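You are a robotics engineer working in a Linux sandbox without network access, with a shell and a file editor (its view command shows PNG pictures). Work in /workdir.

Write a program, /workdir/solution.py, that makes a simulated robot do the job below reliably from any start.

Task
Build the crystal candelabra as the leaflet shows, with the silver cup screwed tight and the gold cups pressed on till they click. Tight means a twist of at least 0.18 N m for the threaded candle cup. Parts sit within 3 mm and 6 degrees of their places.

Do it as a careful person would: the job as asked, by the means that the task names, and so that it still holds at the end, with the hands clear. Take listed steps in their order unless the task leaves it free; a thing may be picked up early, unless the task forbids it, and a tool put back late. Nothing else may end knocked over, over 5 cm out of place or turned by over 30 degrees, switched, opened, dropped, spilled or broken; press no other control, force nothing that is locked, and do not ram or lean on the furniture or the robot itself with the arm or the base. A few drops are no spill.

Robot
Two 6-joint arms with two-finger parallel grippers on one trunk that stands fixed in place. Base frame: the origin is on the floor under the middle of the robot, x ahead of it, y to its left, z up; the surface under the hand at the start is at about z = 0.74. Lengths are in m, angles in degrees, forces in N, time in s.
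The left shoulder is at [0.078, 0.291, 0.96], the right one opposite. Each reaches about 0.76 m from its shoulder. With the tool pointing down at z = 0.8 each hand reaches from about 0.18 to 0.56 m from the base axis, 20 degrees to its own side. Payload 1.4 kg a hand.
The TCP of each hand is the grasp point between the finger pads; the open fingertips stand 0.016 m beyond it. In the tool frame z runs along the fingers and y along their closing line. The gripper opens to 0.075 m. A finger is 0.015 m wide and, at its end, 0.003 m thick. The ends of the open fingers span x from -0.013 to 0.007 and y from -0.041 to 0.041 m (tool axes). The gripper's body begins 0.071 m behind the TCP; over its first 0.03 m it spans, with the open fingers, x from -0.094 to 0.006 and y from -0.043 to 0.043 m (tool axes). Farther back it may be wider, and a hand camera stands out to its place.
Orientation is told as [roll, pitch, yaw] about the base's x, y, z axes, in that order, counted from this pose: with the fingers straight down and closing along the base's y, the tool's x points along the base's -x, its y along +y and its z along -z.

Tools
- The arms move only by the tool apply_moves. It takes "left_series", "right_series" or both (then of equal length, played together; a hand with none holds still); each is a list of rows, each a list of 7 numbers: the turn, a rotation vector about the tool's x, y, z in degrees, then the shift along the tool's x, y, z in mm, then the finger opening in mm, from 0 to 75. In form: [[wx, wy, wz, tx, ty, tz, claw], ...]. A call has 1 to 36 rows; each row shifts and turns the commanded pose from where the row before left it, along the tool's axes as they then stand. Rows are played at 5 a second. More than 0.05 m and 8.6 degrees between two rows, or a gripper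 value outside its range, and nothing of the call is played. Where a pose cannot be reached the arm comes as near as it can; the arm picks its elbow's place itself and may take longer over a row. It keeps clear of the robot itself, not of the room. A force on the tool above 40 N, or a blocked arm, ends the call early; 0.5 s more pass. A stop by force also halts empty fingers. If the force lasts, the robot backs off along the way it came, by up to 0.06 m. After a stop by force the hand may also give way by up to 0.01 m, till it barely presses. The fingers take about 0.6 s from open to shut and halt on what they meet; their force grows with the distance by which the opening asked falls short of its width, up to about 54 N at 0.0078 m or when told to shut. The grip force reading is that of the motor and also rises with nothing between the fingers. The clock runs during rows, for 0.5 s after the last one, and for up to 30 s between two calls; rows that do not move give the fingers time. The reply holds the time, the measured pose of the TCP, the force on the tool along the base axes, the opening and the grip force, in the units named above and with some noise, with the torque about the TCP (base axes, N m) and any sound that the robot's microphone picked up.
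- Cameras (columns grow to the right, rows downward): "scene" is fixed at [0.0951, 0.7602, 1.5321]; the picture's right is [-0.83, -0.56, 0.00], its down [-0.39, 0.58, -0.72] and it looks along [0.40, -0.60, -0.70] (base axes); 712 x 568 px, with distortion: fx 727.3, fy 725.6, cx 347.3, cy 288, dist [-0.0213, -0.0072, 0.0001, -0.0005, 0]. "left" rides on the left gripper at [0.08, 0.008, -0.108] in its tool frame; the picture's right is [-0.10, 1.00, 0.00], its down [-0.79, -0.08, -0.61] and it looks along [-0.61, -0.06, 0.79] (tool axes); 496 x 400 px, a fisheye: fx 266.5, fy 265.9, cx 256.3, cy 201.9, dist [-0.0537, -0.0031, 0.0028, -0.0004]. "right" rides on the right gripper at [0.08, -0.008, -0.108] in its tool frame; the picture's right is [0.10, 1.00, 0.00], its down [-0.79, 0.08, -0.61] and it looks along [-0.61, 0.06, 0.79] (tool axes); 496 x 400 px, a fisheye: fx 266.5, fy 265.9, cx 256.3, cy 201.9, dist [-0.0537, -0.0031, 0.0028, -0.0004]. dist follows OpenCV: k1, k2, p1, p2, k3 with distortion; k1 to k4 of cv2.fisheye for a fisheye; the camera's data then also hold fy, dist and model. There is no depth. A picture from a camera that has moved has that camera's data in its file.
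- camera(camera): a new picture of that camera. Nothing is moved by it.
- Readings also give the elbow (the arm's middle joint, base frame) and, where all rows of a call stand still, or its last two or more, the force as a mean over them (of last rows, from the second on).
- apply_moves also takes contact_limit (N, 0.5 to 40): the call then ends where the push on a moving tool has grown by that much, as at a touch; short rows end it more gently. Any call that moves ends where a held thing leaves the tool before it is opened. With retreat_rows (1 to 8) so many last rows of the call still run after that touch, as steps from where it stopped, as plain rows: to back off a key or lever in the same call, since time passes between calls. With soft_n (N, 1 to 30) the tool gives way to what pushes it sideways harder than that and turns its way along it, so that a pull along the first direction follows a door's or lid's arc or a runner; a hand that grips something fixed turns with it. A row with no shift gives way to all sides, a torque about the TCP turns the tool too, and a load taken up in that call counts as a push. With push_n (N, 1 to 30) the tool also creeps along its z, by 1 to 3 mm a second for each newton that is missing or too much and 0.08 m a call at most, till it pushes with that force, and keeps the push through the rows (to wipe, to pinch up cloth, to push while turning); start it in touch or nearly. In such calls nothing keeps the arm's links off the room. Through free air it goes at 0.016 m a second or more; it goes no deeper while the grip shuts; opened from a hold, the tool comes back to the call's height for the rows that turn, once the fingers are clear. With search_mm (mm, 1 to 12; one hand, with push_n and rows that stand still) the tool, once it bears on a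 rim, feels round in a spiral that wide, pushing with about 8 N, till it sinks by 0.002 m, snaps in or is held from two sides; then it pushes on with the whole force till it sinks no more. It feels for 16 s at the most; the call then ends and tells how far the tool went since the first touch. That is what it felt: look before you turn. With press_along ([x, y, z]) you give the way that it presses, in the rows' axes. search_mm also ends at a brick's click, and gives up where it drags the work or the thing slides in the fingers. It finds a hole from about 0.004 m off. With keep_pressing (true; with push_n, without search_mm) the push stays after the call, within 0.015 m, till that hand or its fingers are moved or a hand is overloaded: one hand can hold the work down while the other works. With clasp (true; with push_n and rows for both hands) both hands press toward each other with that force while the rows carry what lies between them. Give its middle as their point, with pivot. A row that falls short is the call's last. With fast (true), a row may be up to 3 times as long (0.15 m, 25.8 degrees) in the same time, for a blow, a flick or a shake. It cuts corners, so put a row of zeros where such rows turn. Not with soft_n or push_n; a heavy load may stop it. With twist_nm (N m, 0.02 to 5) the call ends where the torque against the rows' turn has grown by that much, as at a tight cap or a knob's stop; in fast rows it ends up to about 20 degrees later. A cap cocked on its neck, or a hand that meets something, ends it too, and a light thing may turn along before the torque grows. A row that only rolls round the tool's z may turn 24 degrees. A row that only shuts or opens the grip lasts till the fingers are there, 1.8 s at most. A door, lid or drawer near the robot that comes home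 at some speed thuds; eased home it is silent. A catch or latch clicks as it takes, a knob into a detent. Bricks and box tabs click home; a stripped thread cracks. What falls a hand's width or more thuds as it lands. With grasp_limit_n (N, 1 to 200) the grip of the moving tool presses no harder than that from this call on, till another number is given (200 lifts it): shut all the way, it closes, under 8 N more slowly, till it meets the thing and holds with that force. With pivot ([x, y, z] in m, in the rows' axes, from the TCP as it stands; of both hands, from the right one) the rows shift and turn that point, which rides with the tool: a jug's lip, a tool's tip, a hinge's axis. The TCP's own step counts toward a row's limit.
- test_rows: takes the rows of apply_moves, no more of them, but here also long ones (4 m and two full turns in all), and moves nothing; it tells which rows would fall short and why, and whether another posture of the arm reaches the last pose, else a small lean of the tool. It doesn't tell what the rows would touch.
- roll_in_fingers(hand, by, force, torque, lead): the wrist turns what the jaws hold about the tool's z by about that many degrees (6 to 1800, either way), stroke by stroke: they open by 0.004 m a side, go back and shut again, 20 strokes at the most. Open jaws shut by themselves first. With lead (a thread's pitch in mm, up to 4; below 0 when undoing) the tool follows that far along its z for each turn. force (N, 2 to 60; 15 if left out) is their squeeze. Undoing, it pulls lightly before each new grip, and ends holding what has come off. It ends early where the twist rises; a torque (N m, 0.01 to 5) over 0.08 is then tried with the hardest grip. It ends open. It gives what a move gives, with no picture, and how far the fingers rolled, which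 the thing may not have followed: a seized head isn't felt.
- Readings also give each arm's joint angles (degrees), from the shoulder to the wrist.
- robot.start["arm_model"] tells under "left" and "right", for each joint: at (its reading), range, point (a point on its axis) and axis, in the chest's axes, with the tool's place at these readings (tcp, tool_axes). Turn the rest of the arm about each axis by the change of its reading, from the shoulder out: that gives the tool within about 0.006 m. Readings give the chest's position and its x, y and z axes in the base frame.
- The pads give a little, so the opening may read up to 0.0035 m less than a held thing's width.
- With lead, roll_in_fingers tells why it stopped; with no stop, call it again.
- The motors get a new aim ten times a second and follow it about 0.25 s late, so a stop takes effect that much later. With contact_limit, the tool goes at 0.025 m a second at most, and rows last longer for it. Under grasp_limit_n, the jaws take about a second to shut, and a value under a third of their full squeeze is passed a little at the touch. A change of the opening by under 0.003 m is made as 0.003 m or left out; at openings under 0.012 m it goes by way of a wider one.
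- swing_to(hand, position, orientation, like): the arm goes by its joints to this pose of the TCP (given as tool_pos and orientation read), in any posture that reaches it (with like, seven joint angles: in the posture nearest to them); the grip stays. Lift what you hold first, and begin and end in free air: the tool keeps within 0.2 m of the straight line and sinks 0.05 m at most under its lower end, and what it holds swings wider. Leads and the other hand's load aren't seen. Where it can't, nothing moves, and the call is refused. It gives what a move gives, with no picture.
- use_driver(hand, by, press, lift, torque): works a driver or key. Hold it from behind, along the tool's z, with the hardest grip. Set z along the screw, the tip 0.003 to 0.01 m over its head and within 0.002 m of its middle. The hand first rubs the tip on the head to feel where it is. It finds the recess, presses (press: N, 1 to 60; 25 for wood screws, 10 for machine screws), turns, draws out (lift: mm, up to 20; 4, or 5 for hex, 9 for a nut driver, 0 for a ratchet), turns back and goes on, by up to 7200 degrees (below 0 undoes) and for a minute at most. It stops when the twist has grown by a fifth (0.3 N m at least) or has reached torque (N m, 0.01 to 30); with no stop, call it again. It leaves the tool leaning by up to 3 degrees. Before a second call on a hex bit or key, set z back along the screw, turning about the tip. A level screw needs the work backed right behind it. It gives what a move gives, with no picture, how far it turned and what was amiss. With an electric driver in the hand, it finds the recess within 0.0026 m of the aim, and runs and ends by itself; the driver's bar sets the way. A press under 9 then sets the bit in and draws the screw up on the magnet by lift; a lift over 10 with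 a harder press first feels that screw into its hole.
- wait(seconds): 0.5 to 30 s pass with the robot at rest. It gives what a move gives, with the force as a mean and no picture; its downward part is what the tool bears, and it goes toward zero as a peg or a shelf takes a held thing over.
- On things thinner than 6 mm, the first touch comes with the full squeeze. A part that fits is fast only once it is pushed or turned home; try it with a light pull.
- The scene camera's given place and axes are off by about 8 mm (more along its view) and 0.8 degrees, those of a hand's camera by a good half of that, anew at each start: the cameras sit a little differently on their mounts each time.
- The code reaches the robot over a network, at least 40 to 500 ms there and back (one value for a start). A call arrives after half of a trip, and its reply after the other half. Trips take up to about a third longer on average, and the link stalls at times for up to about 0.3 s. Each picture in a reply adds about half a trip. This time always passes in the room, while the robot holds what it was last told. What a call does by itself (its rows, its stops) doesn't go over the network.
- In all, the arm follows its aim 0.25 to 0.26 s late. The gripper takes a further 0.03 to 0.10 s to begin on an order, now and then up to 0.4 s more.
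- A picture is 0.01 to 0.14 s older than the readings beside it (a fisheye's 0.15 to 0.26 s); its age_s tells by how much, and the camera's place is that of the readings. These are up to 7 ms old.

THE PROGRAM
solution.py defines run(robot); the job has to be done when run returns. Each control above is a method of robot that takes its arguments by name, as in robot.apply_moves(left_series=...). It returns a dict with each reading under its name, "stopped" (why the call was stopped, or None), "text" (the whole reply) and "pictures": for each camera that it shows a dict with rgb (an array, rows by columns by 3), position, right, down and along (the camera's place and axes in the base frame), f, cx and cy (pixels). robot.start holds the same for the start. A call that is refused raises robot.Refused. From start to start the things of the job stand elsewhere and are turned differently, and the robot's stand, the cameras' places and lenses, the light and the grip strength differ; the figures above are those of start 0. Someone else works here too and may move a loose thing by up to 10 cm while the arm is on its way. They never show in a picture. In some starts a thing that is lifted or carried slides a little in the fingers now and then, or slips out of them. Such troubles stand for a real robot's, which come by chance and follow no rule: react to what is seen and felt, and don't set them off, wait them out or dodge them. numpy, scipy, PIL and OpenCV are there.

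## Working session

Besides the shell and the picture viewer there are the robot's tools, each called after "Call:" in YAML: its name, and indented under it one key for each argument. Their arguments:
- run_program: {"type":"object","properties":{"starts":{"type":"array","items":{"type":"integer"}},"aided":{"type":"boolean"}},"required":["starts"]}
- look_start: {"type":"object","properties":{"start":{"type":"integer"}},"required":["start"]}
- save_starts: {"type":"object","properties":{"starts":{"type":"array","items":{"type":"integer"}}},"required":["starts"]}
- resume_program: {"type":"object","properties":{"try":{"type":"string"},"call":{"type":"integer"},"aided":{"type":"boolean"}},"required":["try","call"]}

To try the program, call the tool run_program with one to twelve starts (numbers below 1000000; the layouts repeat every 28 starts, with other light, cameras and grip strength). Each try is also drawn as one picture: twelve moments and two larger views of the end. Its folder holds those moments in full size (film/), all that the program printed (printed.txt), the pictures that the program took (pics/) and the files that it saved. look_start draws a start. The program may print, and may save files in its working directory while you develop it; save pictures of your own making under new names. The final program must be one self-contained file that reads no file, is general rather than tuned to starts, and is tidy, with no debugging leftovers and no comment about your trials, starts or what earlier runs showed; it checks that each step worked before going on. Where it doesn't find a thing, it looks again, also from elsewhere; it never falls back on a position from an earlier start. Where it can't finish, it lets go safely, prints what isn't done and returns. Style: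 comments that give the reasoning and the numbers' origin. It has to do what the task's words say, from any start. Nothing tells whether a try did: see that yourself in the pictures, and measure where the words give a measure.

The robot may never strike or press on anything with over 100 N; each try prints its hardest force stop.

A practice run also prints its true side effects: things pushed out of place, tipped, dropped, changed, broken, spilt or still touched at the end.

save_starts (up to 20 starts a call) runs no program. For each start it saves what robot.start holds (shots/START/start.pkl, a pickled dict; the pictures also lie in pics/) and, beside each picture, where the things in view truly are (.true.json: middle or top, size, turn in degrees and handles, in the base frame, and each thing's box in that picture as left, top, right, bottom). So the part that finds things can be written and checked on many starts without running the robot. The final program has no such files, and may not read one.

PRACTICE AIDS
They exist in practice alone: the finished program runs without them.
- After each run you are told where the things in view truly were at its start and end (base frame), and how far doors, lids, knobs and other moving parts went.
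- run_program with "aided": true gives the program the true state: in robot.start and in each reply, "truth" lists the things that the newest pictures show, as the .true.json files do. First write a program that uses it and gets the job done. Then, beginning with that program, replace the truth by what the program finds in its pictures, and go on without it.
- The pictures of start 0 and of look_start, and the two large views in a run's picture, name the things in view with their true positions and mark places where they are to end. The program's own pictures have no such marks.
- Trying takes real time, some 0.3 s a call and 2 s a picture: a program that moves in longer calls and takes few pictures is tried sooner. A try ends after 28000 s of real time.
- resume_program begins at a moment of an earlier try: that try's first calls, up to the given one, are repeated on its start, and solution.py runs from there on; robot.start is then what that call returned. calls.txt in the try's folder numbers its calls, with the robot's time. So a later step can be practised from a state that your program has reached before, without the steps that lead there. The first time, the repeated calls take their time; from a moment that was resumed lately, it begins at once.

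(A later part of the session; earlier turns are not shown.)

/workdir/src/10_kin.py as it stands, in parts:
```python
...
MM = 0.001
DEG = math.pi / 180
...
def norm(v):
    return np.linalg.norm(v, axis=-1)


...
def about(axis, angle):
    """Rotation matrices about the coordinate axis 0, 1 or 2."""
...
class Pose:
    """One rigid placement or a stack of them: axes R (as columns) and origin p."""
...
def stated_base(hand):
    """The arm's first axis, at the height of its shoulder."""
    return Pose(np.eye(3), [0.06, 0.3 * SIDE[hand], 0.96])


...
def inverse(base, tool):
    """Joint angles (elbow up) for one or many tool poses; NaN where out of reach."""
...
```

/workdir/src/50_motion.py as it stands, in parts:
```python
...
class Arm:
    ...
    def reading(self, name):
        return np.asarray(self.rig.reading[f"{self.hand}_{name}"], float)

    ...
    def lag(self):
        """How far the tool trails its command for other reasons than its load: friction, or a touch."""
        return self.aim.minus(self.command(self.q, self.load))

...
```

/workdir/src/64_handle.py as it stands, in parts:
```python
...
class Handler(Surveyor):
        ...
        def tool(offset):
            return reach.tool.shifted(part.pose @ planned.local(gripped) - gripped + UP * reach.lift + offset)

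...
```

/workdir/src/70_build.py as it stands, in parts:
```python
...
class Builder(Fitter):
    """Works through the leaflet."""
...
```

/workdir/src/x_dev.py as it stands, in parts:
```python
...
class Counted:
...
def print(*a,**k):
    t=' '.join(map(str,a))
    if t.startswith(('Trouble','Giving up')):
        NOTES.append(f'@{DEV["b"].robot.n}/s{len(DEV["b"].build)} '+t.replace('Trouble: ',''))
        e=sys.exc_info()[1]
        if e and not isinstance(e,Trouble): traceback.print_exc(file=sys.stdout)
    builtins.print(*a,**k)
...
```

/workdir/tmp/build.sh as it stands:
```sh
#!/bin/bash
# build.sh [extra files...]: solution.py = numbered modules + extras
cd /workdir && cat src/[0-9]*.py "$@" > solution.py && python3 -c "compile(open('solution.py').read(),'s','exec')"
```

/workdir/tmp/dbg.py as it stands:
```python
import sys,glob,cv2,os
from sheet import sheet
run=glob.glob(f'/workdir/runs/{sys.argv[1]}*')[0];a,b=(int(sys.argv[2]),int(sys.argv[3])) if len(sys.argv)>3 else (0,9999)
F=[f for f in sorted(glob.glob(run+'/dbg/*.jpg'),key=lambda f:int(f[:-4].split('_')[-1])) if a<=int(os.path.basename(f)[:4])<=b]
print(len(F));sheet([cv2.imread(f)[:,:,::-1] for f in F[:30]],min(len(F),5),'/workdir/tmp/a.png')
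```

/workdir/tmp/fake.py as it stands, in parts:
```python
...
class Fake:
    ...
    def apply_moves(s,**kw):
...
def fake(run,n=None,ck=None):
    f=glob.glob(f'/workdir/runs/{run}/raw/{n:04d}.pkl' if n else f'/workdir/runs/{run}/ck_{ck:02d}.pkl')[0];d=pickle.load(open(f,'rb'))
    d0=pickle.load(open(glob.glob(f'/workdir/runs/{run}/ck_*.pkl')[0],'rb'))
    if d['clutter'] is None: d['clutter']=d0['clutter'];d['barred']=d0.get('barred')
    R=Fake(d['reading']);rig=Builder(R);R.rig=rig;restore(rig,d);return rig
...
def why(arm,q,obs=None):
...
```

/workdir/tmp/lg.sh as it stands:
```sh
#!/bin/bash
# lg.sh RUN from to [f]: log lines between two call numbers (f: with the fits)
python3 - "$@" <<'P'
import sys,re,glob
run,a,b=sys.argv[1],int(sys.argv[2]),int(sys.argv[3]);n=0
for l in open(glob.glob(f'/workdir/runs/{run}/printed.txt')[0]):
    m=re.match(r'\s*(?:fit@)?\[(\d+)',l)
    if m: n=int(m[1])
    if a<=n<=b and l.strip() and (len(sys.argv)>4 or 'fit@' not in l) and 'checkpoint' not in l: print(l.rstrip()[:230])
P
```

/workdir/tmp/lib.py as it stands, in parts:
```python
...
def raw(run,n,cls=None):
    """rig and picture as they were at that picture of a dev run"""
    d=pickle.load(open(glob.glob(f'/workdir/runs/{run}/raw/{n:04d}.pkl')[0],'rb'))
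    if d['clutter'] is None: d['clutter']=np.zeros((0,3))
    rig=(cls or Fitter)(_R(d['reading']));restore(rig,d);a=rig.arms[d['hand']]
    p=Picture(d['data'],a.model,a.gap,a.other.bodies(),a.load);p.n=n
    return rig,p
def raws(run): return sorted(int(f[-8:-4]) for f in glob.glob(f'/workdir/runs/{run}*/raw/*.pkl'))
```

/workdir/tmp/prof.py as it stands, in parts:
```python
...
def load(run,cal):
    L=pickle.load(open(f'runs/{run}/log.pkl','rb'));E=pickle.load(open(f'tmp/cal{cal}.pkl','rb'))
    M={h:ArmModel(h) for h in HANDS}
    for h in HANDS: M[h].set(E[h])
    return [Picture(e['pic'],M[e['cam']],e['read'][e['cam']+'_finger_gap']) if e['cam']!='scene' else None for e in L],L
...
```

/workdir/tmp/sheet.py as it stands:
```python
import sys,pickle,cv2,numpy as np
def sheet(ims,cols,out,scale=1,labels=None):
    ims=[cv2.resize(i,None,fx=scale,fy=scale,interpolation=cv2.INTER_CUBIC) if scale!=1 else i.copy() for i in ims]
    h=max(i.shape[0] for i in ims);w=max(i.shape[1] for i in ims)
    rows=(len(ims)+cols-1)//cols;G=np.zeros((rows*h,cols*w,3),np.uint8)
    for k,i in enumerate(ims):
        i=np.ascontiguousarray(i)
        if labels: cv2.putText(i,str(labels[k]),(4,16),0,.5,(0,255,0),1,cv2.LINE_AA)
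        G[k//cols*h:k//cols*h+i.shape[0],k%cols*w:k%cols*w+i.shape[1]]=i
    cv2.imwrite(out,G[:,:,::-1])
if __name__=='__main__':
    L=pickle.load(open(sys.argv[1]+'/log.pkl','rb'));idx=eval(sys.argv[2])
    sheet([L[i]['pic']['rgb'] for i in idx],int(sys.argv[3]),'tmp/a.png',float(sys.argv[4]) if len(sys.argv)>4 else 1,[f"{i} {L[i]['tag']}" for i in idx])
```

View /workdir/runs/041_start12/film.png

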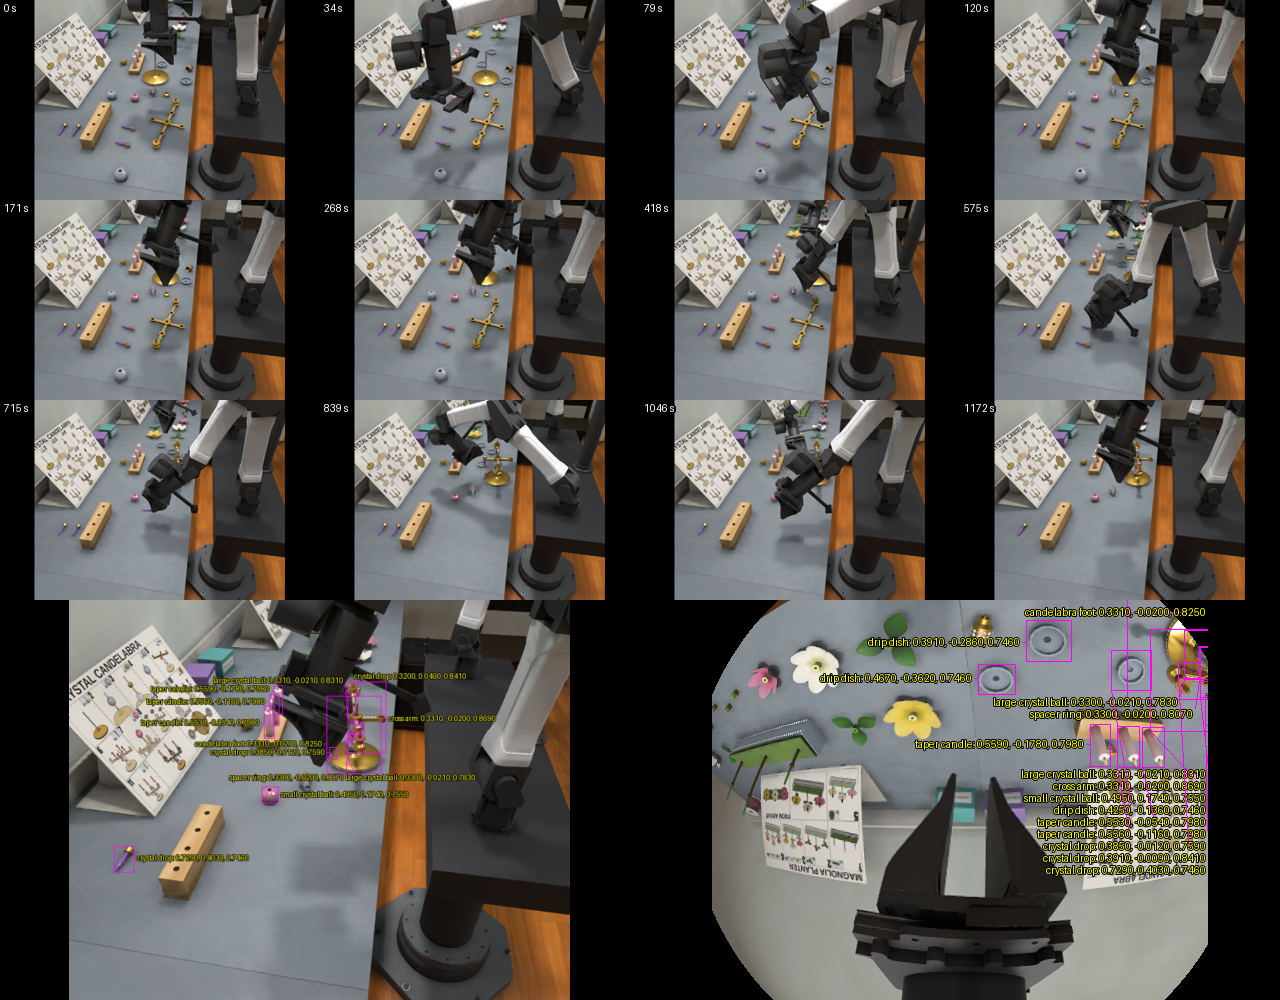

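```bash
cd /workdir/tmp; ./lg.sh 041_start12 425 640 | cut -c1-220 | head -90; cat > e_reach.py <<'E'
def run(robot):
    r=Counted(robot);rig=Builder(r);arm=rig.arms['left']
    def go(row,n=1):
        x=r.apply_moves(left_series=[row+[75]]*n+[[0]*6+[75]]*2);print(row,n,x['left_tool_pos'],x['left_orientation'],x['left_joint angles'])
    print(robot.start['left_tool_pos'],robot.start['left_joint angles'])
    go([0,0,0,0,0,-20],3)
    go([0,0,0,0,0,20],3)
    go([0,8,0,0,0,0],1)
    go([0,-8,0,0,0,0],1)
    go([0,-8,0,0,0,0],1)
    go([0,8,0,0,0,0],1)
E
cd ..; tmp/build.sh src/x_dev.py tmp/e_reach.py
```

```text
[434] regain foot [ 0.32 -0.02  0.82] [0. 0. 1.] 0.31
[434] still lost ['drop', 'drop']
[434] LOOKNEAR [ 0.32 -0.02  0.82] ['drop', 'drop']
[444] still lost ['drop', 'drop']
[444] LOOKNEAR [0.44 0.28 0.75] ['drop', 'drop']
[454] regain drop [0.44 0.28 0.75] [-0.99  0.11  0.1 ] 0.3
[454] regain drop [0.44 0.28 0.75] [-0.99  0.09  0.1 ] 0.41
[454] still lost []
[454] TAKE drop at [0.44 0.28] left cost 2.0 pitch -36 z52 spot [ 3.  11.5] lean 49 lift 0.0
[464] closed True 14.4 lag [ 2.86 -3.18 -0.36]
[469] line_up left [-0.  0.  0.]
[477] lined [-0.44 -0.67  3.31] tilt 1.8
[478] lower 6.3 short 0.8 lag [ 1.76 -1.9  -0.19] z 114.3
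[479] lower 5.8 short 0.5 lag [ 1.56 -1.93 -0.67] z 108.9
[480] lower 38.4 short 1.0 lag [ 0.92 -1.9  -1.68] z 71.5
[485] locate drop 0.51 [ 0.69 -0.34 -0.6 ] 1.0
##### 6 drop
[485] TAKE drop at [0.44 0.28] left cost 1.6 pitch -36 z52 spot [ 3.  11.5] lean 49 lift 0.0
Trouble: the drop is no longer where it was.
[488] RECOVER 1
[488] LOOKNEAR [0.44 0.28 0.75] ['drop']
[498] regain drop [0.44 0.28 0.75] [-0.99  0.11  0.1 ] 0.3
[498] still lost ['drop']
[498] TAKE drop at [0.66 0.4 ] left cost 2.3 pitch None z53 spot [ 0.48 10.8 ] lean 15 lift 3.1
Trouble: the drop does not lie quite as was thought.
[501] RECOVER 0
[501] LOOKNEAR [0.44 0.28 0.75] ['drop']
[510] still lost ['drop']
[510] TAKE drop at [0.67 0.4 ] left cost 1.7 pitch None z53 spot [-0.17 11.39] lean 18 lift 3.3
   [511] apply_moves: stops so far: 1, the hardest at 40 N | stopped in row 34 (left hand): the force on the tool passed its limit at 40 N (the readings are from after the stop); the commanded pose is now the measured on
Trouble: the left arm was stopped in row 34 (left hand): the force on the tool passed its limit at 40 N (the readings are from after the stop); the commanded pose is now the measured one.
[511] RECOVER 1
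[511] LOOKNEAR [0.44 0.28 0.75] ['drop']
   [512] apply_moves: stops so far: 1, the hardest at 40 N
   [513] wait: stops so far: 1, the hardest at 40 N
   [515] apply_moves: stops so far: 1, the hardest at 40 N
   [516] wait: stops so far: 1, the hardest at 40 N
   [518] apply_moves: stops so far: 1, the hardest at 40 N
   [519] wait: stops so far: 1, the hardest at 40 N
[520] still lost ['drop']
[520] TAKE drop at [0.67 0.4 ] left cost 2.1 pitch None z52 spot [ 0.92 12.17] lean 21 lift 3.0
   [521] apply_moves: stops so far: 1, the hardest at 40 N
   [522] wait: stops so far: 2, the hardest at 40 N | stopped (left hand): the force on the tool passed its limit at 40 N (the readings are from after the stop); the commanded pose is now the measured one
   [524] apply_moves: stops so far: 2, the hardest at 40 N
   [525] wait: stops so far: 2, the hardest at 40 N
   [527] apply_moves: stops so far: 2, the hardest at 40 N
   [528] apply_moves: stops so far: 2, the hardest at 40 N
   [529] apply_moves: stops so far: 2, the hardest at 40 N
   [530] apply_moves: stops so far: 2, the hardest at 40 N
   [531] apply_moves: stops so far: 2, the hardest at 40 N
   [532] apply_moves: stops so far: 2, the hardest at 40 N
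   [533] apply_moves: stops so far: 2, the hardest at 40 N
   [534] apply_moves: stops so far: 2, the hardest at 40 N
[534] closed True 14.4 lag [3.91 2.12 6.67]
   [535] apply_moves: stops so far: 2, the hardest at 40 N
[535] SETDOWN drop
   [536] apply_moves: stops so far: 2, the hardest at 40 N
   [537] apply_moves: stops so far: 2, the hardest at 40 N
   [538] apply_moves: stops so far: 2, the hardest at 40 N
   [539] apply_moves: stops so far: 2, the hardest at 40 N
   [540] apply_moves: stops so far: 2, the hardest at 40 N
[540] set down [0.41 0.39 0.79]
[540] LOOKNEAR [0.44 0.38 0.75] ['drop', 'drop']
   [541] apply_moves: stops so far: 2, the hardest at 40 N
   [542] wait: stops so far: 2, the hardest at 40 N
   [544] apply_moves: stops so far: 2, the hardest at 40 N
   [545] wait: stops so far: 2, the hardest at 40 N
   [547] apply_moves: stops so far: 2, the hardest at 40 N
   [548] wait: stops so far: 2, the hardest at 40 N
[549] regain drop [0.44 0.38 0.75] [-0.98 -0.19  0.1 ] 0.4
[549] regain drop [0.44 0.38 0.75] [-0.98 -0.19  0.12] 0.32
[549] still lost []
[549] TAKE drop at [0.44 0.38] left cost 1.6 pitch -36 z52 spot [ 3.  11.5] lean 49 lift 0.0
   [550] apply_moves: stops so far: 2, the hardest at 40 N
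   [551] wait: stops so far: 2, the hardest at 40 N
   [553] apply_moves: stops so far: 2, the hardest at 40 N
   [554] wait: stops so far: 2, the hardest at 40 N
   [556] apply_moves: stops so far: 2, the hardest at 40 N
   [557] apply_moves: stops so far: 2, the hardest at 40 N
   [558] apply_moves: stops so far: 2, the hardest at 40 N
[558] closed True 14.4 lag [0.93 0.3  0.36]
   [559] apply_moves: stops so far: 2, the hardest at 40 N
   [560] wait: stops so far: 2, the hardest at 40 N
   [562] apply_moves: stops so far: 2, the hardest at 40 N
   [563] apply_moves: stops so far: 2, the hardest at 40 N
[563] line_up left [-0. -0.  0.]
   [564] wait: stops so far: 2, the hardest at 40 N
   [567] apply_moves: stops so far: 2, the hardest at 40 N
   [568] wait: stops so far: 2, the hardest at 40 N
   [571] apply_moves: stops so far: 2, the hardest at 40 N
```

Call:
resume_program:
  try: "041_start15"
  call: 0

```text
refused: call: 1 to 880 in that try
```

Call:
resume_program:
  try: "041_start15"
  call: 1

```text
start 15: the program ran to its end; ended at 11 s after 6 calls; force stops 0; side effects: none; picture: runs/042_start15/film.png
truly, at the start (base frame, m): candelabra foot middle [0.578, -0.078, 0.825], turned 6.0 degrees; large crystal ball middle [0.517, 0.378, 0.757], turned -13.0 degrees; spacer ring middle [0.48, 0.123, 0.747], turned 93.0 degrees; large crystal ball middle [0.613, 0.079, 0.757], turned 118.0 degrees; cross arm middle [0.334, 0.184, 0.761], turned 112.0 degrees; small crystal ball middle [0.721, 0.373, 0.755], turned 40.0 degrees; drip dish middle [0.332, -0.029, 0.746], turned 165.0 degrees; drip dish middle [0.435, -0.028, 0.746], turned -136.0 degrees; drip dish middle [0.34, -0.162, 0.746], turned 69.0 degrees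; taper candle middle [0.518, -0.224, 0.798], turned -92.0 degrees; taper candle middle [0.516, -0.286, 0.798], turned -92.0 degrees; taper candle middle [0.513, -0.348, 0.798], turned -92.0 degrees; crystal drop middle [0.523, 0.182, 0.746], turned -55.0 degrees; crystal drop middle [0.539, 0.074, 0.746], turned -5.0 degrees; crystal drop middle [0.49, 0.069, 0.746], turned 9.0 degrees; crystal drop middle [0.698, 0.281, 0.746], turned 160.0 degrees
truly, at the end (base frame, m): candelabra foot middle [0.578, -0.078, 0.825], turned 6.0 degrees; large crystal ball middle [0.517, 0.378, 0.757], turned -13.0 degrees; spacer ring middle [0.48, 0.123, 0.747], turned 93.0 degrees; large crystal ball middle [0.613, 0.079, 0.757], turned 118.0 degrees; cross arm middle [0.334, 0.184, 0.761], turned 112.0 degrees; small crystal ball middle [0.721, 0.373, 0.755], turned 40.0 degrees; drip dish middle [0.332, -0.029, 0.746], turned 165.0 degrees; drip dish middle [0.435, -0.028, 0.746], turned -136.0 degrees; drip dish middle [0.34, -0.162, 0.746], turned 69.0 degrees; taper candle middle [0.518, -0.224, 0.798], turned -92.0 degrees; taper candle middle [0.516, -0.286, 0.798], turned -92.0 degrees; taper candle middle [0.513, -0.348, 0.798], turned -92.0 degrees; crystal drop middle [0.523, 0.182, 0.746], turned -55.0 degrees; crystal drop middle [0.539, 0.074, 0.746], turned -5.0 degrees; crystal drop middle [0.49, 0.069, 0.746], turned 9.0 degrees; crystal drop middle [0.698, 0.281, 0.746], turned 160.0 degrees
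[0.2808, 0.4356, 0.9611] [-26.8, 5.8, 0.0, 102.9, 71.4, 90.6, -26.5]
[0, 0, 0, 0, 0, -20] 3 [0.2821, 0.4355, 1.0219] [0.6, 0.2, 0.3] [-26.7, 6.3, 0.0, 88.4, 85.2, 90.6, -26.4]
[0, 0, 0, 0, 0, 20] 3 [0.2802, 0.4357, 0.9612] [0.5, 0.4, 0.4] [-26.9, 5.7, 0.0, 102.9, 71.5, 90.6, -26.5]
[0, 8, 0, 0, 0, 0] 1 [0.2806, 0.4356, 0.961] [0.2, 7.9, 0.0] [-25.2, 12.2, 0.0, 97.3, 77.6, 93.5, -25.0]
[0, -8, 0, 0, 0, 0] 1 [0.2803, 0.4359, 0.9606] [0.6, 0.6, 0.4] [-26.8, 5.9, 0.0, 102.9, 71.5, 90.9, -26.4]
[0, -8, 0, 0, 0, 0] 1 [0.2797, 0.4353, 0.9612] [0.7, -7.1, 0.3] [-28.8, -0.6, 0.0, 108.7, 65.4, 87.2, -28.3]
[0, 8, 0, 0, 0, 0] 1 [0.2809, 0.4351, 0.9613] [0.4, -0.2, 0.0] [-26.9, 5.3, 0.0, 103.2, 71.1, 90.3, -26.9]
```

```bash
cd /workdir/tmp; ./lg.sh 041_start12 572 640 | grep -v 'at 40 N$' | cut -c1-260 | head -60; python3 - <<'E'
from lib import *
for n in (500,523,526):
    try:
        rig,p=raw('041_start12',n);a=rig.arms['left'];print(n,a.tool.p,a.q/DEG,a.reading('contact_force'),a.lag[3:]/MM)
    except Exception as e: print(n,e)
E
```

```text
[572] lower 7.8 short 0.5 lag [ 0.73 -0.69 -3.13] z 114.7
[573] lower 5.5 short -0.6 lag [ 1.01 -0.22 -2.56] z 108.6
[574] lower 37.4 short 0.6 lag [ 1.59  0.63 -3.08] z 71.9
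[579] locate drop 0.46 [-0.07 -0.01 -0.5 ] 0.8
##### 7 drop
[579] TAKE drop at [0.44 0.38] left cost 2.1 pitch -36 z52 spot [ 3.  11.5] lean 47 lift 0.0
Trouble: the drop is no longer where it was.
[582] RECOVER 1
[582] LOOKNEAR [0.44 0.38 0.75] ['drop']
[592] regain drop [0.44 0.38 0.75] [-0.97 -0.19  0.12] 0.32
[592] still lost ['drop']
[592] TAKE drop at [0.72 0.41] left cost 2.0 pitch None z52 spot [ 3.84 12.97] lean 43 lift 4.1
Trouble: the drop is no longer where it was.
[595] RECOVER 0
[595] LOOKNEAR [0.44 0.38 0.75] ['drop', 'drop']
[604] regain drop [0.72 0.4  0.75] [-0.05 -0.99  0.1 ] 0.29
[604] still lost ['drop']
[604] LOOKNEAR [0.72 0.41 0.75] ['drop']
[613] regain drop [0.72 0.41 0.75] [-0.03 -0.99  0.1 ] 0.32
[613] still lost []
[613] TAKE drop at [0.72 0.41] left cost 1.7 pitch None z53 spot [ 2.79 12.18] lean 48 lift 3.3
Trouble: out of reach of the left arm.
[616] RECOVER 1
[616] TAKE drop at [0.72 0.4 ] left cost 2.6 pitch None z52 spot [ 3.9  13.15] lean 52 lift 3.0
Trouble: the drop does not lie quite as was thought.
[622] RECOVER 0
[622] TAKE drop at [0.72 0.41] left cost 1.9 pitch None z52 spot [ 3.37 12.8 ] lean 50 lift 3.5
   [626] apply_moves: stops so far: 3, the hardest at 40 N | stopped in row 3 (left hand): the force on the tool passed its limit at 40 N (the readings are from after the stop); the commanded pose is now the measured one
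Trouble: the left arm was stopped in row 3 (left hand): the force on the tool passed its limit at 40 N (the readings are from after the stop); the commanded pose is now the measured one.
[626] RECOVER 1
[626] TAKE drop at [0.73 0.41] left cost 4.8 pitch None z52 spot [-0.88 13.26] lean 36 lift 5.5
   [627] apply_moves: stops so far: 4, the hardest at 40 N | stopped in row 3 (left hand): the force on the tool passed its limit at 40 N (the readings are from after the stop); the commanded pose is now the measured one
Trouble: the left arm was stopped in row 3 (left hand): the force on the tool passed its limit at 40 N (the readings are from after the stop); the commanded pose is now the measured one.
[627] RECOVER 0
[627] TAKE drop at [0.73 0.41] left cost 3.4 pitch None z53 spot [ 3.89 12.9 ] lean 55 lift 5.8
Trouble: the drop does not lie quite as was thought.
Giving up: 7 tries have failed.
Not done: 2 x drop, 1 x small ball, 3 x drip dish, 1 x silver cup, 2 x gold cup, 3 x candle
______________________________________________________________________________________________________________________________________________________________________________________________________________________________________
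END steps 7 calls 634 t 1172.3 cpu 206
@363/s5 out of reach of the left arm.
@387/s5 the drop does not show in its place.
@416/s5 the work is no longer where it was.
@488/s6 the drop is no longer where it was.
@501/s6 the drop does not lie quite as was thought.
@511/s6 the left arm was stopped in row 34 (left hand): the force on the tool passed its limit at 40 N (the readings are from after the stop); the commanded pose is now the measured one.
@582/s7 the drop is no longer where it was.
@595/s7 the drop is no longer where it was.
@616/s7 out of reach of the left arm.
@622/s7 the drop does not lie quite as was thought.
@626/s7 the left arm was stopped in row 3 (left hand): the force on the tool passed its limit at 40 N (the readings are from after the stop); the commanded pose is now the measured one.
@627/s7 the left arm was stopped in row 3 (left hand): the force on the tool passed its limit at 40 N (the readings are from after the stop); the commanded pose is now the measured one.
@633/s7 the drop does not lie quite as was thought.
@633/s7 Giving up: 7 tries have failed.
500 list index out of range
523 [0.64 0.37 0.84] [  9.93  70.98 -63.06  68.18   5.22 -81.33] [-4.7 -0.3 -3.2] [14.22  3.64 25.1 ]
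526 [0.66 0.38 0.79] [ 10.48  73.65 -57.75  57.22   5.18 -81.18] [3.  0.7 0.1] [5.12 1.8  7.54]
```

```bash
cd /workdir/tmp; cat > e_reach.py <<'E'
def run(robot):
    r=Counted(robot);rig=Builder(r);arm=rig.arms['left']
    def go(row,n=1):
        x=r.apply_moves(left_series=[row+[75]]*n+[[0]*6+[75]]*2);print(row,n,x['left_tool_pos'],x['left_orientation'],x['left_joint angles'],x['stopped'])
    print(robot.start['left_tool_pos'],robot.start['left_joint angles'])
    go([0,0,0,0,0,-20],5)
    go([0,0,0,0,0,0],1)
    go([0,0,0,0,0,20],5)
E
cd ..; tmp/build.sh src/x_dev.py tmp/e_reach.py; cd tmp; export OMP_NUM_THREADS=1 OPENBLAS_NUM_THREADS=1; cat > h7.py <<'E'
from lib import *
rows=[]
for f in sorted(glob.glob('/workdir/runs/0[34][189]_start*/raw/*.pkl')):
    d=pickle.load(open(f,'rb'));h=d['hand'];r=d['reading']
    roll,pitch,yaw=np.array(r[h+'_orientation'])*DEG
    T=Pose(about(2, yaw) @ about(1, pitch) @ about(0, roll) @ np.diag([-1.0, 1, -1]), r[h+'_tool_pos'])
    q=inverse(stated_base(h),T)/DEG;rows.append((q[2],q[4],norm(np.array(r[h+'_contact_force']))))
A=np.array(rows)
for lo in range(-75,10,5):
    m=(A[:,0]>=lo)&(A[:,0]<lo+5)
    if m.any(): print(lo,m.sum(),np.percentile(A[m,2],[50,90,100]))
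for lo in range(40,90,10):
    m=(abs(A[:,1])>=lo)&(abs(A[:,1])<lo+10)
    if m.any(): print('q5',lo,m.sum(),np.percentile(A[m,2],[50,90,100]))
E
python3 h7.py
```

```text
-75 2 [1.3  1.64 1.73]
-70 12 [3.6  4.71 6.08]
-65 12 [3.2  5.93 6.13]
-60 29 [4.71 6.26 7.02]
-55 59 [4.39 6.25 7.82]
-50 90 [4.32 6.31 7.72]
-45 78 [ 3.26  5.51 13.76]
-40 100 [3.44 5.42 6.91]
-35 120 [ 2.84  4.8  15.  ]
-30 112 [ 3.34  5.29 16.08]
-25 187 [ 2.83  4.24 16.9 ]
-20 156 [ 2.51  4.03 15.83]
-15 168 [2.22 3.86 5.11]
-10 213 [ 2.23  3.65 15.98]
-5 129 [ 1.77  3.2  15.32]
0 208 [1.95 3.3  4.45]
5 215 [1.91 3.06 4.1 ]
q5 40 291 [1.43 3.02 6.1 ]
q5 50 132 [1.78 3.6  6.63]
q5 60 95 [1.52 3.06 4.99]
q5 70 39 [1.45 3.12 4.07]
```

Call:
resume_program:
  try: "041_start15"
  call: 1

```text
start 15: the program ran to its end; ended at 7 s after 3 calls; force stops 0; side effects: none; picture: runs/043_start15/film.png
truly, at the start (base frame, m): candelabra foot middle [0.578, -0.078, 0.825], turned 6.0 degrees; large crystal ball middle [0.517, 0.378, 0.757], turned -13.0 degrees; spacer ring middle [0.48, 0.123, 0.747], turned 93.0 degrees; large crystal ball middle [0.613, 0.079, 0.757], turned 118.0 degrees; cross arm middle [0.334, 0.184, 0.761], turned 112.0 degrees; small crystal ball middle [0.721, 0.373, 0.755], turned 40.0 degrees; drip dish middle [0.332, -0.029, 0.746], turned 165.0 degrees; drip dish middle [0.435, -0.028, 0.746], turned -136.0 degrees; drip dish middle [0.34, -0.162, 0.746], turned 69.0 degrees; taper candle middle [0.518, -0.224, 0.798], turned -92.0 degrees; taper candle middle [0.516, -0.286, 0.798], turned -92.0 degrees; taper candle middle [0.513, -0.348, 0.798], turned -92.0 degrees; crystal drop middle [0.523, 0.182, 0.746], turned -55.0 degrees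; crystal drop middle [0.539, 0.074, 0.746], turned -5.0 degrees; crystal drop middle [0.49, 0.069, 0.746], turned 9.0 degrees; crystal drop middle [0.698, 0.281, 0.746], turned 160.0 degrees
truly, at the end (base frame, m): candelabra foot middle [0.578, -0.078, 0.825], turned 6.0 degrees; large crystal ball middle [0.517, 0.378, 0.757], turned -13.0 degrees; spacer ring middle [0.48, 0.123, 0.747], turned 93.0 degrees; large crystal ball middle [0.613, 0.079, 0.757], turned 118.0 degrees; cross arm middle [0.334, 0.184, 0.761], turned 112.0 degrees; small crystal ball middle [0.721, 0.373, 0.755], turned 40.0 degrees; drip dish middle [0.332, -0.029, 0.746], turned 165.0 degrees; drip dish middle [0.435, -0.028, 0.746], turned -136.0 degrees; drip dish middle [0.34, -0.162, 0.746], turned 69.0 degrees; taper candle middle [0.518, -0.224, 0.798], turned -92.0 degrees; taper candle middle [0.516, -0.286, 0.798], turned -92.0 degrees; taper candle middle [0.513, -0.348, 0.798], turned -92.0 degrees; crystal drop middle [0.523, 0.182, 0.746], turned -55.0 degrees; crystal drop middle [0.539, 0.074, 0.746], turned -5.0 degrees; crystal drop middle [0.49, 0.069, 0.746], turned 9.0 degrees; crystal drop middle [0.698, 0.281, 0.746], turned 160.0 degrees
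[0.2808, 0.4356, 0.9611] [-26.8, 5.8, 0.0, 102.9, 71.4, 90.6, -26.5]
   [1] apply_moves: left hand out of reach, approached as far as the arm can: row 4 (row 4: joint 4 at its end (1 is at the shoulder); short by 0.008 m and 0.0 degrees)
[0, 0, 0, 0, 0, -20] 5 [0.2824, 0.4355, 1.0324] [0.6, 0.1, 0.3] [-26.7, 6.8, 0.0, 85.5, 87.6, 90.6, -26.4] None
[0, 0, 0, 0, 0, 0] 1 [0.2824, 0.4356, 1.0324] [0.6, 0.1, 0.3] [-26.7, 6.8, 0.0, 85.5, 87.6, 90.6, -26.4] None
[0, 0, 0, 0, 0, 20] 5 [0.2802, 0.436, 0.9324] [0.5, 0.3, 0.4] [-27.0, 6.6, 0.0, 108.6, 64.9, 90.6, -26.6] None
```

```bash
cd /workdir/tmp; export OMP_NUM_THREADS=1 OPENBLAS_NUM_THREADS=1; python3 - <<'E'
from lib import *
for n in [n for n in raws('041_start12') if 335<n<420]:
    rig,p=raw('041_start12',n);a=rig.arms['left'];print(n,a.tool.p,a.q/DEG,a.reading('contact_force'),a.lag[:3]/DEG,a.lag[3:]/MM,rig.reading['text'].split('\n')[-1][:0])
E
sed -n 347,366p ../runs/041_start12/calls.txt | tr '\n' ';'; rm -f a.png; python3 dbg.py 041_start12 349 373
```

```text
341 [0.44 0.36 0.79] [ 15.5   20.36  53.79 -28.87 -17.84  17.22] [ 1.  -0.2 -2.1] [-0.31  0.21  0.02] [ 0.25  0.03 -1.86] 
345 [ 0.39 -0.01  0.93] [-26.75  49.39 -32.49  84.02 -34.93 -73.4 ] [ 3.4 -1.8 -0.2] [-0.36  0.07  0.24] [ 0.16 -1.58  1.49] 
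346 [ 0.39 -0.01  0.93] [-26.75  49.39 -32.49  84.02 -34.93 -73.4 ] [ 3.4 -1.8 -0.2] [-0.36  0.07  0.24] [ 0.16 -1.58  1.49] 
349 [ 0.41 -0.02  0.93] [-27.18  55.38 -42.62  86.13 -33.49 -74.13] [-5.8  2.3 -2.2] [3.42 5.89 0.37] [-17.3    8.62   0.93] 
350 [ 0.41 -0.02  0.93] [-27.18  55.38 -42.62  86.13 -33.49 -74.13] [-5.8  2.3 -2.2] [3.42 5.89 0.37] [-17.3    8.62   0.93] 
362 [ 0.39 -0.01  0.92] [-27.11  53.36 -36.89  86.94 -34.13 -75.33] [-6.3  2.  -2. ] [0. 0. 0.] [0. 0. 0.] 
363 [ 0.39 -0.01  0.92] [-27.11  53.36 -36.89  86.94 -34.13 -75.33] [-6.3  2.  -2. ] [0. 0. 0.] [0. 0. 0.] 
364 [ 0.39 -0.01  0.92] [-27.11  53.36 -36.89  86.94 -34.13 -75.33] [-6.3  2.  -2. ] [0. 0. 0.] [0. 0. 0.] 
368 [ 0.38 -0.01  0.94] [-25.62  49.63 -30.85  87.18 -39.5  -81.38] [ 1.2 -1.2 -1.2] [-1.12 -1.87 -0.06] [ 5.59 -1.64  0.27] 
369 [ 0.38 -0.01  0.94] [-25.62  49.63 -30.85  87.18 -39.5  -81.38] [ 1.2 -1.2 -1.2] [-1.12 -1.87 -0.06] [ 5.59 -1.64  0.27] 
372 [ 0.37 -0.    0.93] [-25.41  47.68 -26.07  85.55 -38.91 -81.73] [ 3.2 -1.2 -0.3] [-2.5  -6.22 -0.27] [18.37 -7.44 -5.02] 
373 [ 0.37 -0.    0.93] [-25.41  47.68 -26.07  85.55 -38.91 -81.73] [ 3.2 -1.2 -0.3] [-2.5  -6.22 -0.27] [18.37 -7.44 -5.02] 
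381 [0.4  0.01 0.9 ] [-23.05  49.59 -24.17  77.86 -37.42 -79.69] [-3.6  0.5  0. ] [-2.44 -5.81 -0.63] [20.9  -7.13 -4.83] 
382 [0.4  0.01 0.9 ] [-23.05  49.59 -24.17  77.86 -37.42 -79.69] [-3.6  0.5  0. ] [-2.44 -5.81 -0.63] [20.9  -7.13 -4.83] 
386 [0.38 0.07 0.84] [-18.75  50.28 -10.24  63.62 -37.69 -32.2 ] [ 1.9 -0.4  0.8] [-2.54 -4.4  -0.47] [ 19.98 -10.19  -5.08] 
387 [0.38 0.07 0.84] [-18.75  50.28 -10.24  63.62 -37.69 -32.2 ] [ 1.9 -0.4  0.8] [-2.54 -4.4  -0.47] [ 19.98 -10.19  -5.08] 
391 [0.33 0.38 1.03] [17.87 -9.53 12.2  64.02 -3.63  7.05] [1.1 1.  0. ] [0.69 0.03 0.19] [-1.35  0.91  3.07] 
394 [0.33 0.38 1.03] [17.87 -9.55 12.22 64.02 -3.63  7.06] [0.9 0.3 1.2] [0.69 0.03 0.19] [-1.25  0.91  3.07] 
397 [0.33 0.38 1.03] [17.85 -9.56 12.2  64.04 -3.62  7.04] [ 1.4  0.5 -0.4] [0.69 0.03 0.19] [-1.25  1.01  2.97] 
400 [0.42 0.44 0.85] [ 31.09  10.4   43.31  -2.49 -29.2   30.28] [-0.6 -1.2  1.9] [ 0.42 -0.15  0.17] [-1.59  0.62  2.09] 
403 [0.42 0.44 0.79] [ 31.75  21.71  47.49 -18.17 -29.59  30.75] [-0.1  0.4  3. ] [0.23 0.22 0.08] [-1.19 -0.25  1.44] 
410 [0.44 0.44 0.79] [ 30.18  24.83  44.96 -19.5  -28.32  29.33] [-0.2  0.3 -1.7] [0.37 0.23 0.49] [-2.44  0.48  2.58] 
415 [ 0.38 -0.02  0.93] [-27.45  49.41 -31.83  82.55 -36.34 -74.03] [-3.4  1.2  0.2] [0.14 0.76 0.57] [ 0.94 -2.14  1.95] 
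416 [ 0.38 -0.02  0.93] [-27.45  49.41 -31.83  82.55 -36.34 -74.03] [-3.4  1.2  0.2] [0.14 0.76 0.57] [ 0.94 -2.14  1.95] 
347 596.5 s apply_moves;348 597.8 s wait;349 598.1 s camera;350 598.6 s camera;351 600.2 s apply_moves;352 602.1 s wait;353 603.6 s apply_moves;354 605.4 s wait;355 606.7 s apply_moves;356 607.8 s apply_moves;357 609.6 s wait;358 611.1 s apply_moves;359 612.5 s apply_moves;360 613.7 s apply_moves;361 615.6 s wait;362 615.9 s camera;363 616.3 s camera;364 617.8 s camera;365 619.5 s apply_moves;366 621.8 s apply_moves;37
```

View /workdir/tmp/a.png

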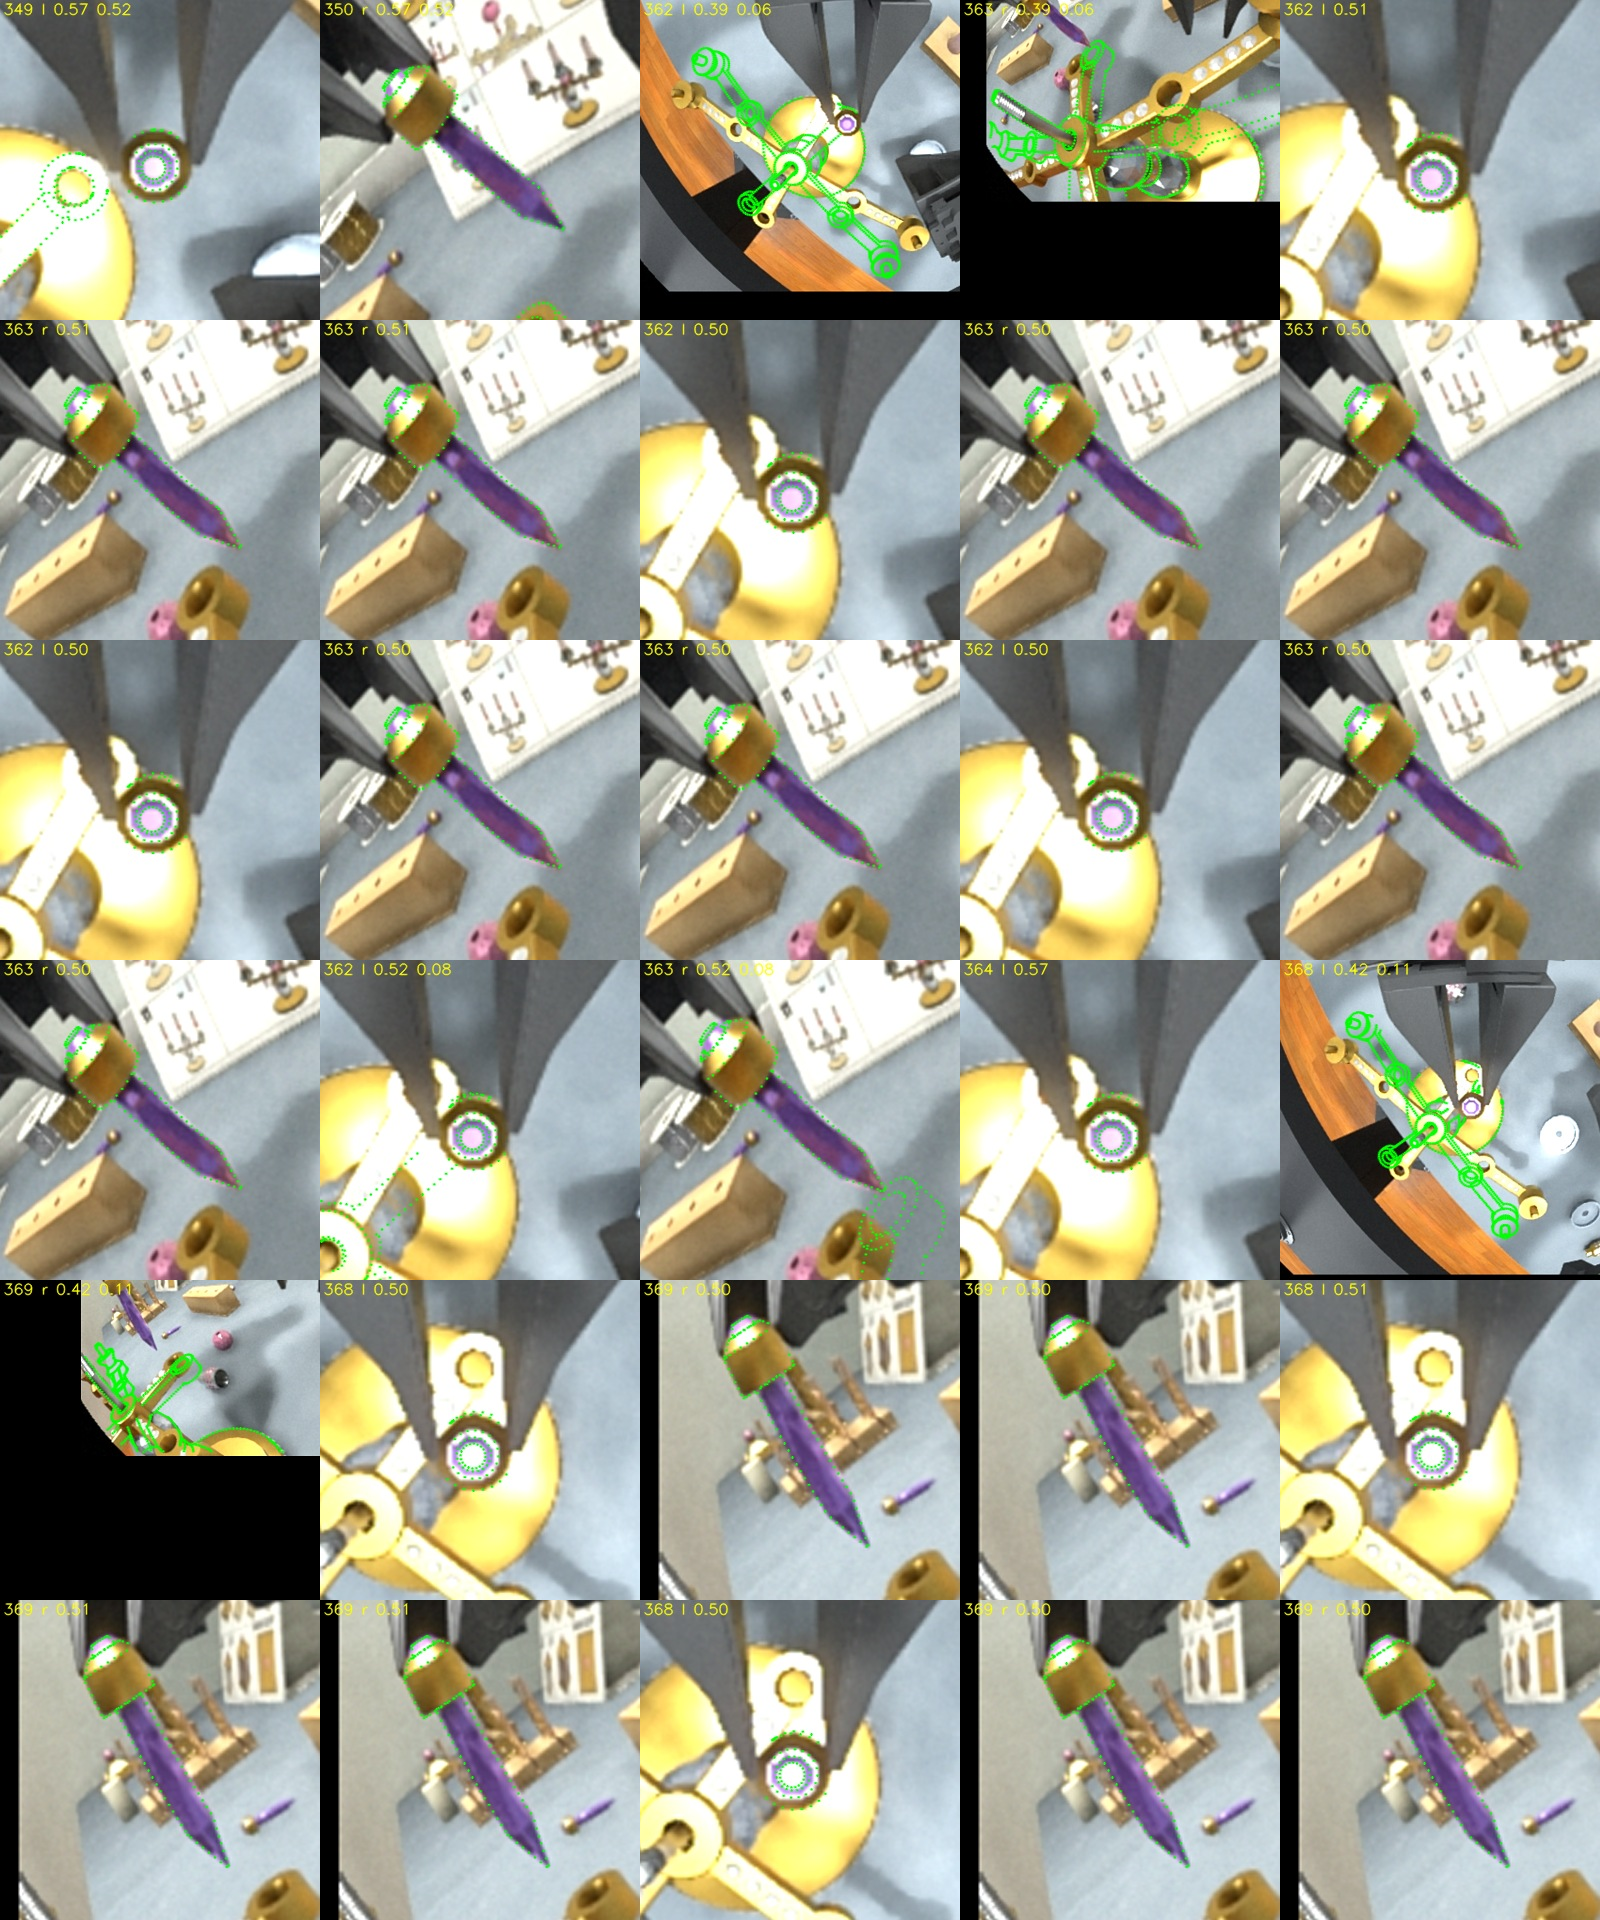

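```bash
cd /workdir/tmp; export OMP_NUM_THREADS=1 OPENBLAS_NUM_THREADS=1; python3 - <<'E'
from fake import *
for n in (345,349,362,368,372,381):
    rig=fake('041_start12',n);a=rig.arms['left']
    print(n,'aim',inverse(a.model.stated,a.aim)/DEG,'read',inverse(a.model.stated,a.read)/DEG,rig.reading['left_joint angles'],a.reading('ft_torque'))
    print('    ',why(a,a.q),a.in_hand.p/MM,a.in_hand.axis,a.grip.pitch)
print(a.model.errors[:6]/DEG)
E
```

```text
345 aim [-26.6   48.22 -31.75  78.66 -38.21 -73.54] read [-26.53  48.34 -31.76  78.85 -37.7  -73.19] [26.5, 48.4, 0.0, 58.1, 79.0, 52.3, 73.2] [ 0.04  0.   -0.03]
     ([(16.0, 'cargo', 'cross arm'), (38.3, 'finger', 'o.palm'), (38.6, 'finger', 'foot')], 'slack', 9.1) [-25.55   0.29  55.43] [ 0.58  0.   -0.81] -36
349 aim [-27.05  54.56 -41.95  87.2  -36.07 -74.53] read [-26.96  54.29 -41.89  80.95 -36.26 -73.92] [27.0, 54.3, 0.0, 48.2, 80.8, 53.7, 74.0] [-0.28 -0.44 -0.02]
     ([(18.1, 'cargo', 'cross arm'), (32.2, 'finger', 'o.finger'), (35.6, 'finger', 'o.finger')], 'slack', 7.0) [-26.68  -4.64  59.63] [ 0.56  0.1  -0.82] -36
362 aim [-26.89  52.27 -36.15  81.85 -37.02 -75.12] read [-26.89  52.28 -36.15  81.8  -36.9  -75.12] [26.9, 52.1, 0.0, 54.0, 81.7, 53.1, 75.2] [-0.25 -0.5  -0.01]
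     ([(1.2, 'cargo', 'cross arm'), (33.1, 'finger', 'o.finger'), (39.1, 'cargo', 'foot')], 'slack', 6.2) [-28.95  -5.34  58.1 ] [ 0.58  0.11 -0.81] -36
368 aim [-25.25  48.53 -30.29  80.37 -42.62 -80.84] read [-25.4   48.58 -30.11  82.06 -42.31 -81.17] [25.4, 48.7, 0.0, 59.7, 82.2, 47.7, 81.1] [-0.15 -0.42 -0.04]
     ([(16.4, 'cargo', 'cross arm'), (36.7, 'cargo', 'foot'), (38.4, 'finger', 'foot')], 'slack', 6.0) [-31.37  -6.52  55.96] [ 0.64  0.12 -0.76] -36
372 aim [-25.15  47.01 -25.91  74.23 -41.42 -81.17] read [-25.19  46.64 -25.33  80.44 -41.71 -81.52] [25.2, 46.7, 0.0, 64.5, 80.6, 48.3, 81.5] [ 0.    0.03 -0.01]
     ([(13.8, 'cargo', 'cross arm'), (29.8, 'cargo', 'foot'), (33.3, 'finger', 'foot')], 'slack', 7.6) [-30.69  -5.98  57.69] [ 0.62  0.12 -0.78] -36
381 aim [-22.66  50.17 -25.84  67.87 -40.12 -78.44] read [-22.83  48.55 -23.43  72.71 -40.19 -79.48] [22.8, 48.6, 0.0, 66.5, 72.8, 49.8, 79.4] [-0.05  0.    0.02]Traceback (most recent call last):
  File "<stdin>", line 5, in <module>
AttributeError: 'NoneType' object has no attribute 'p'
```

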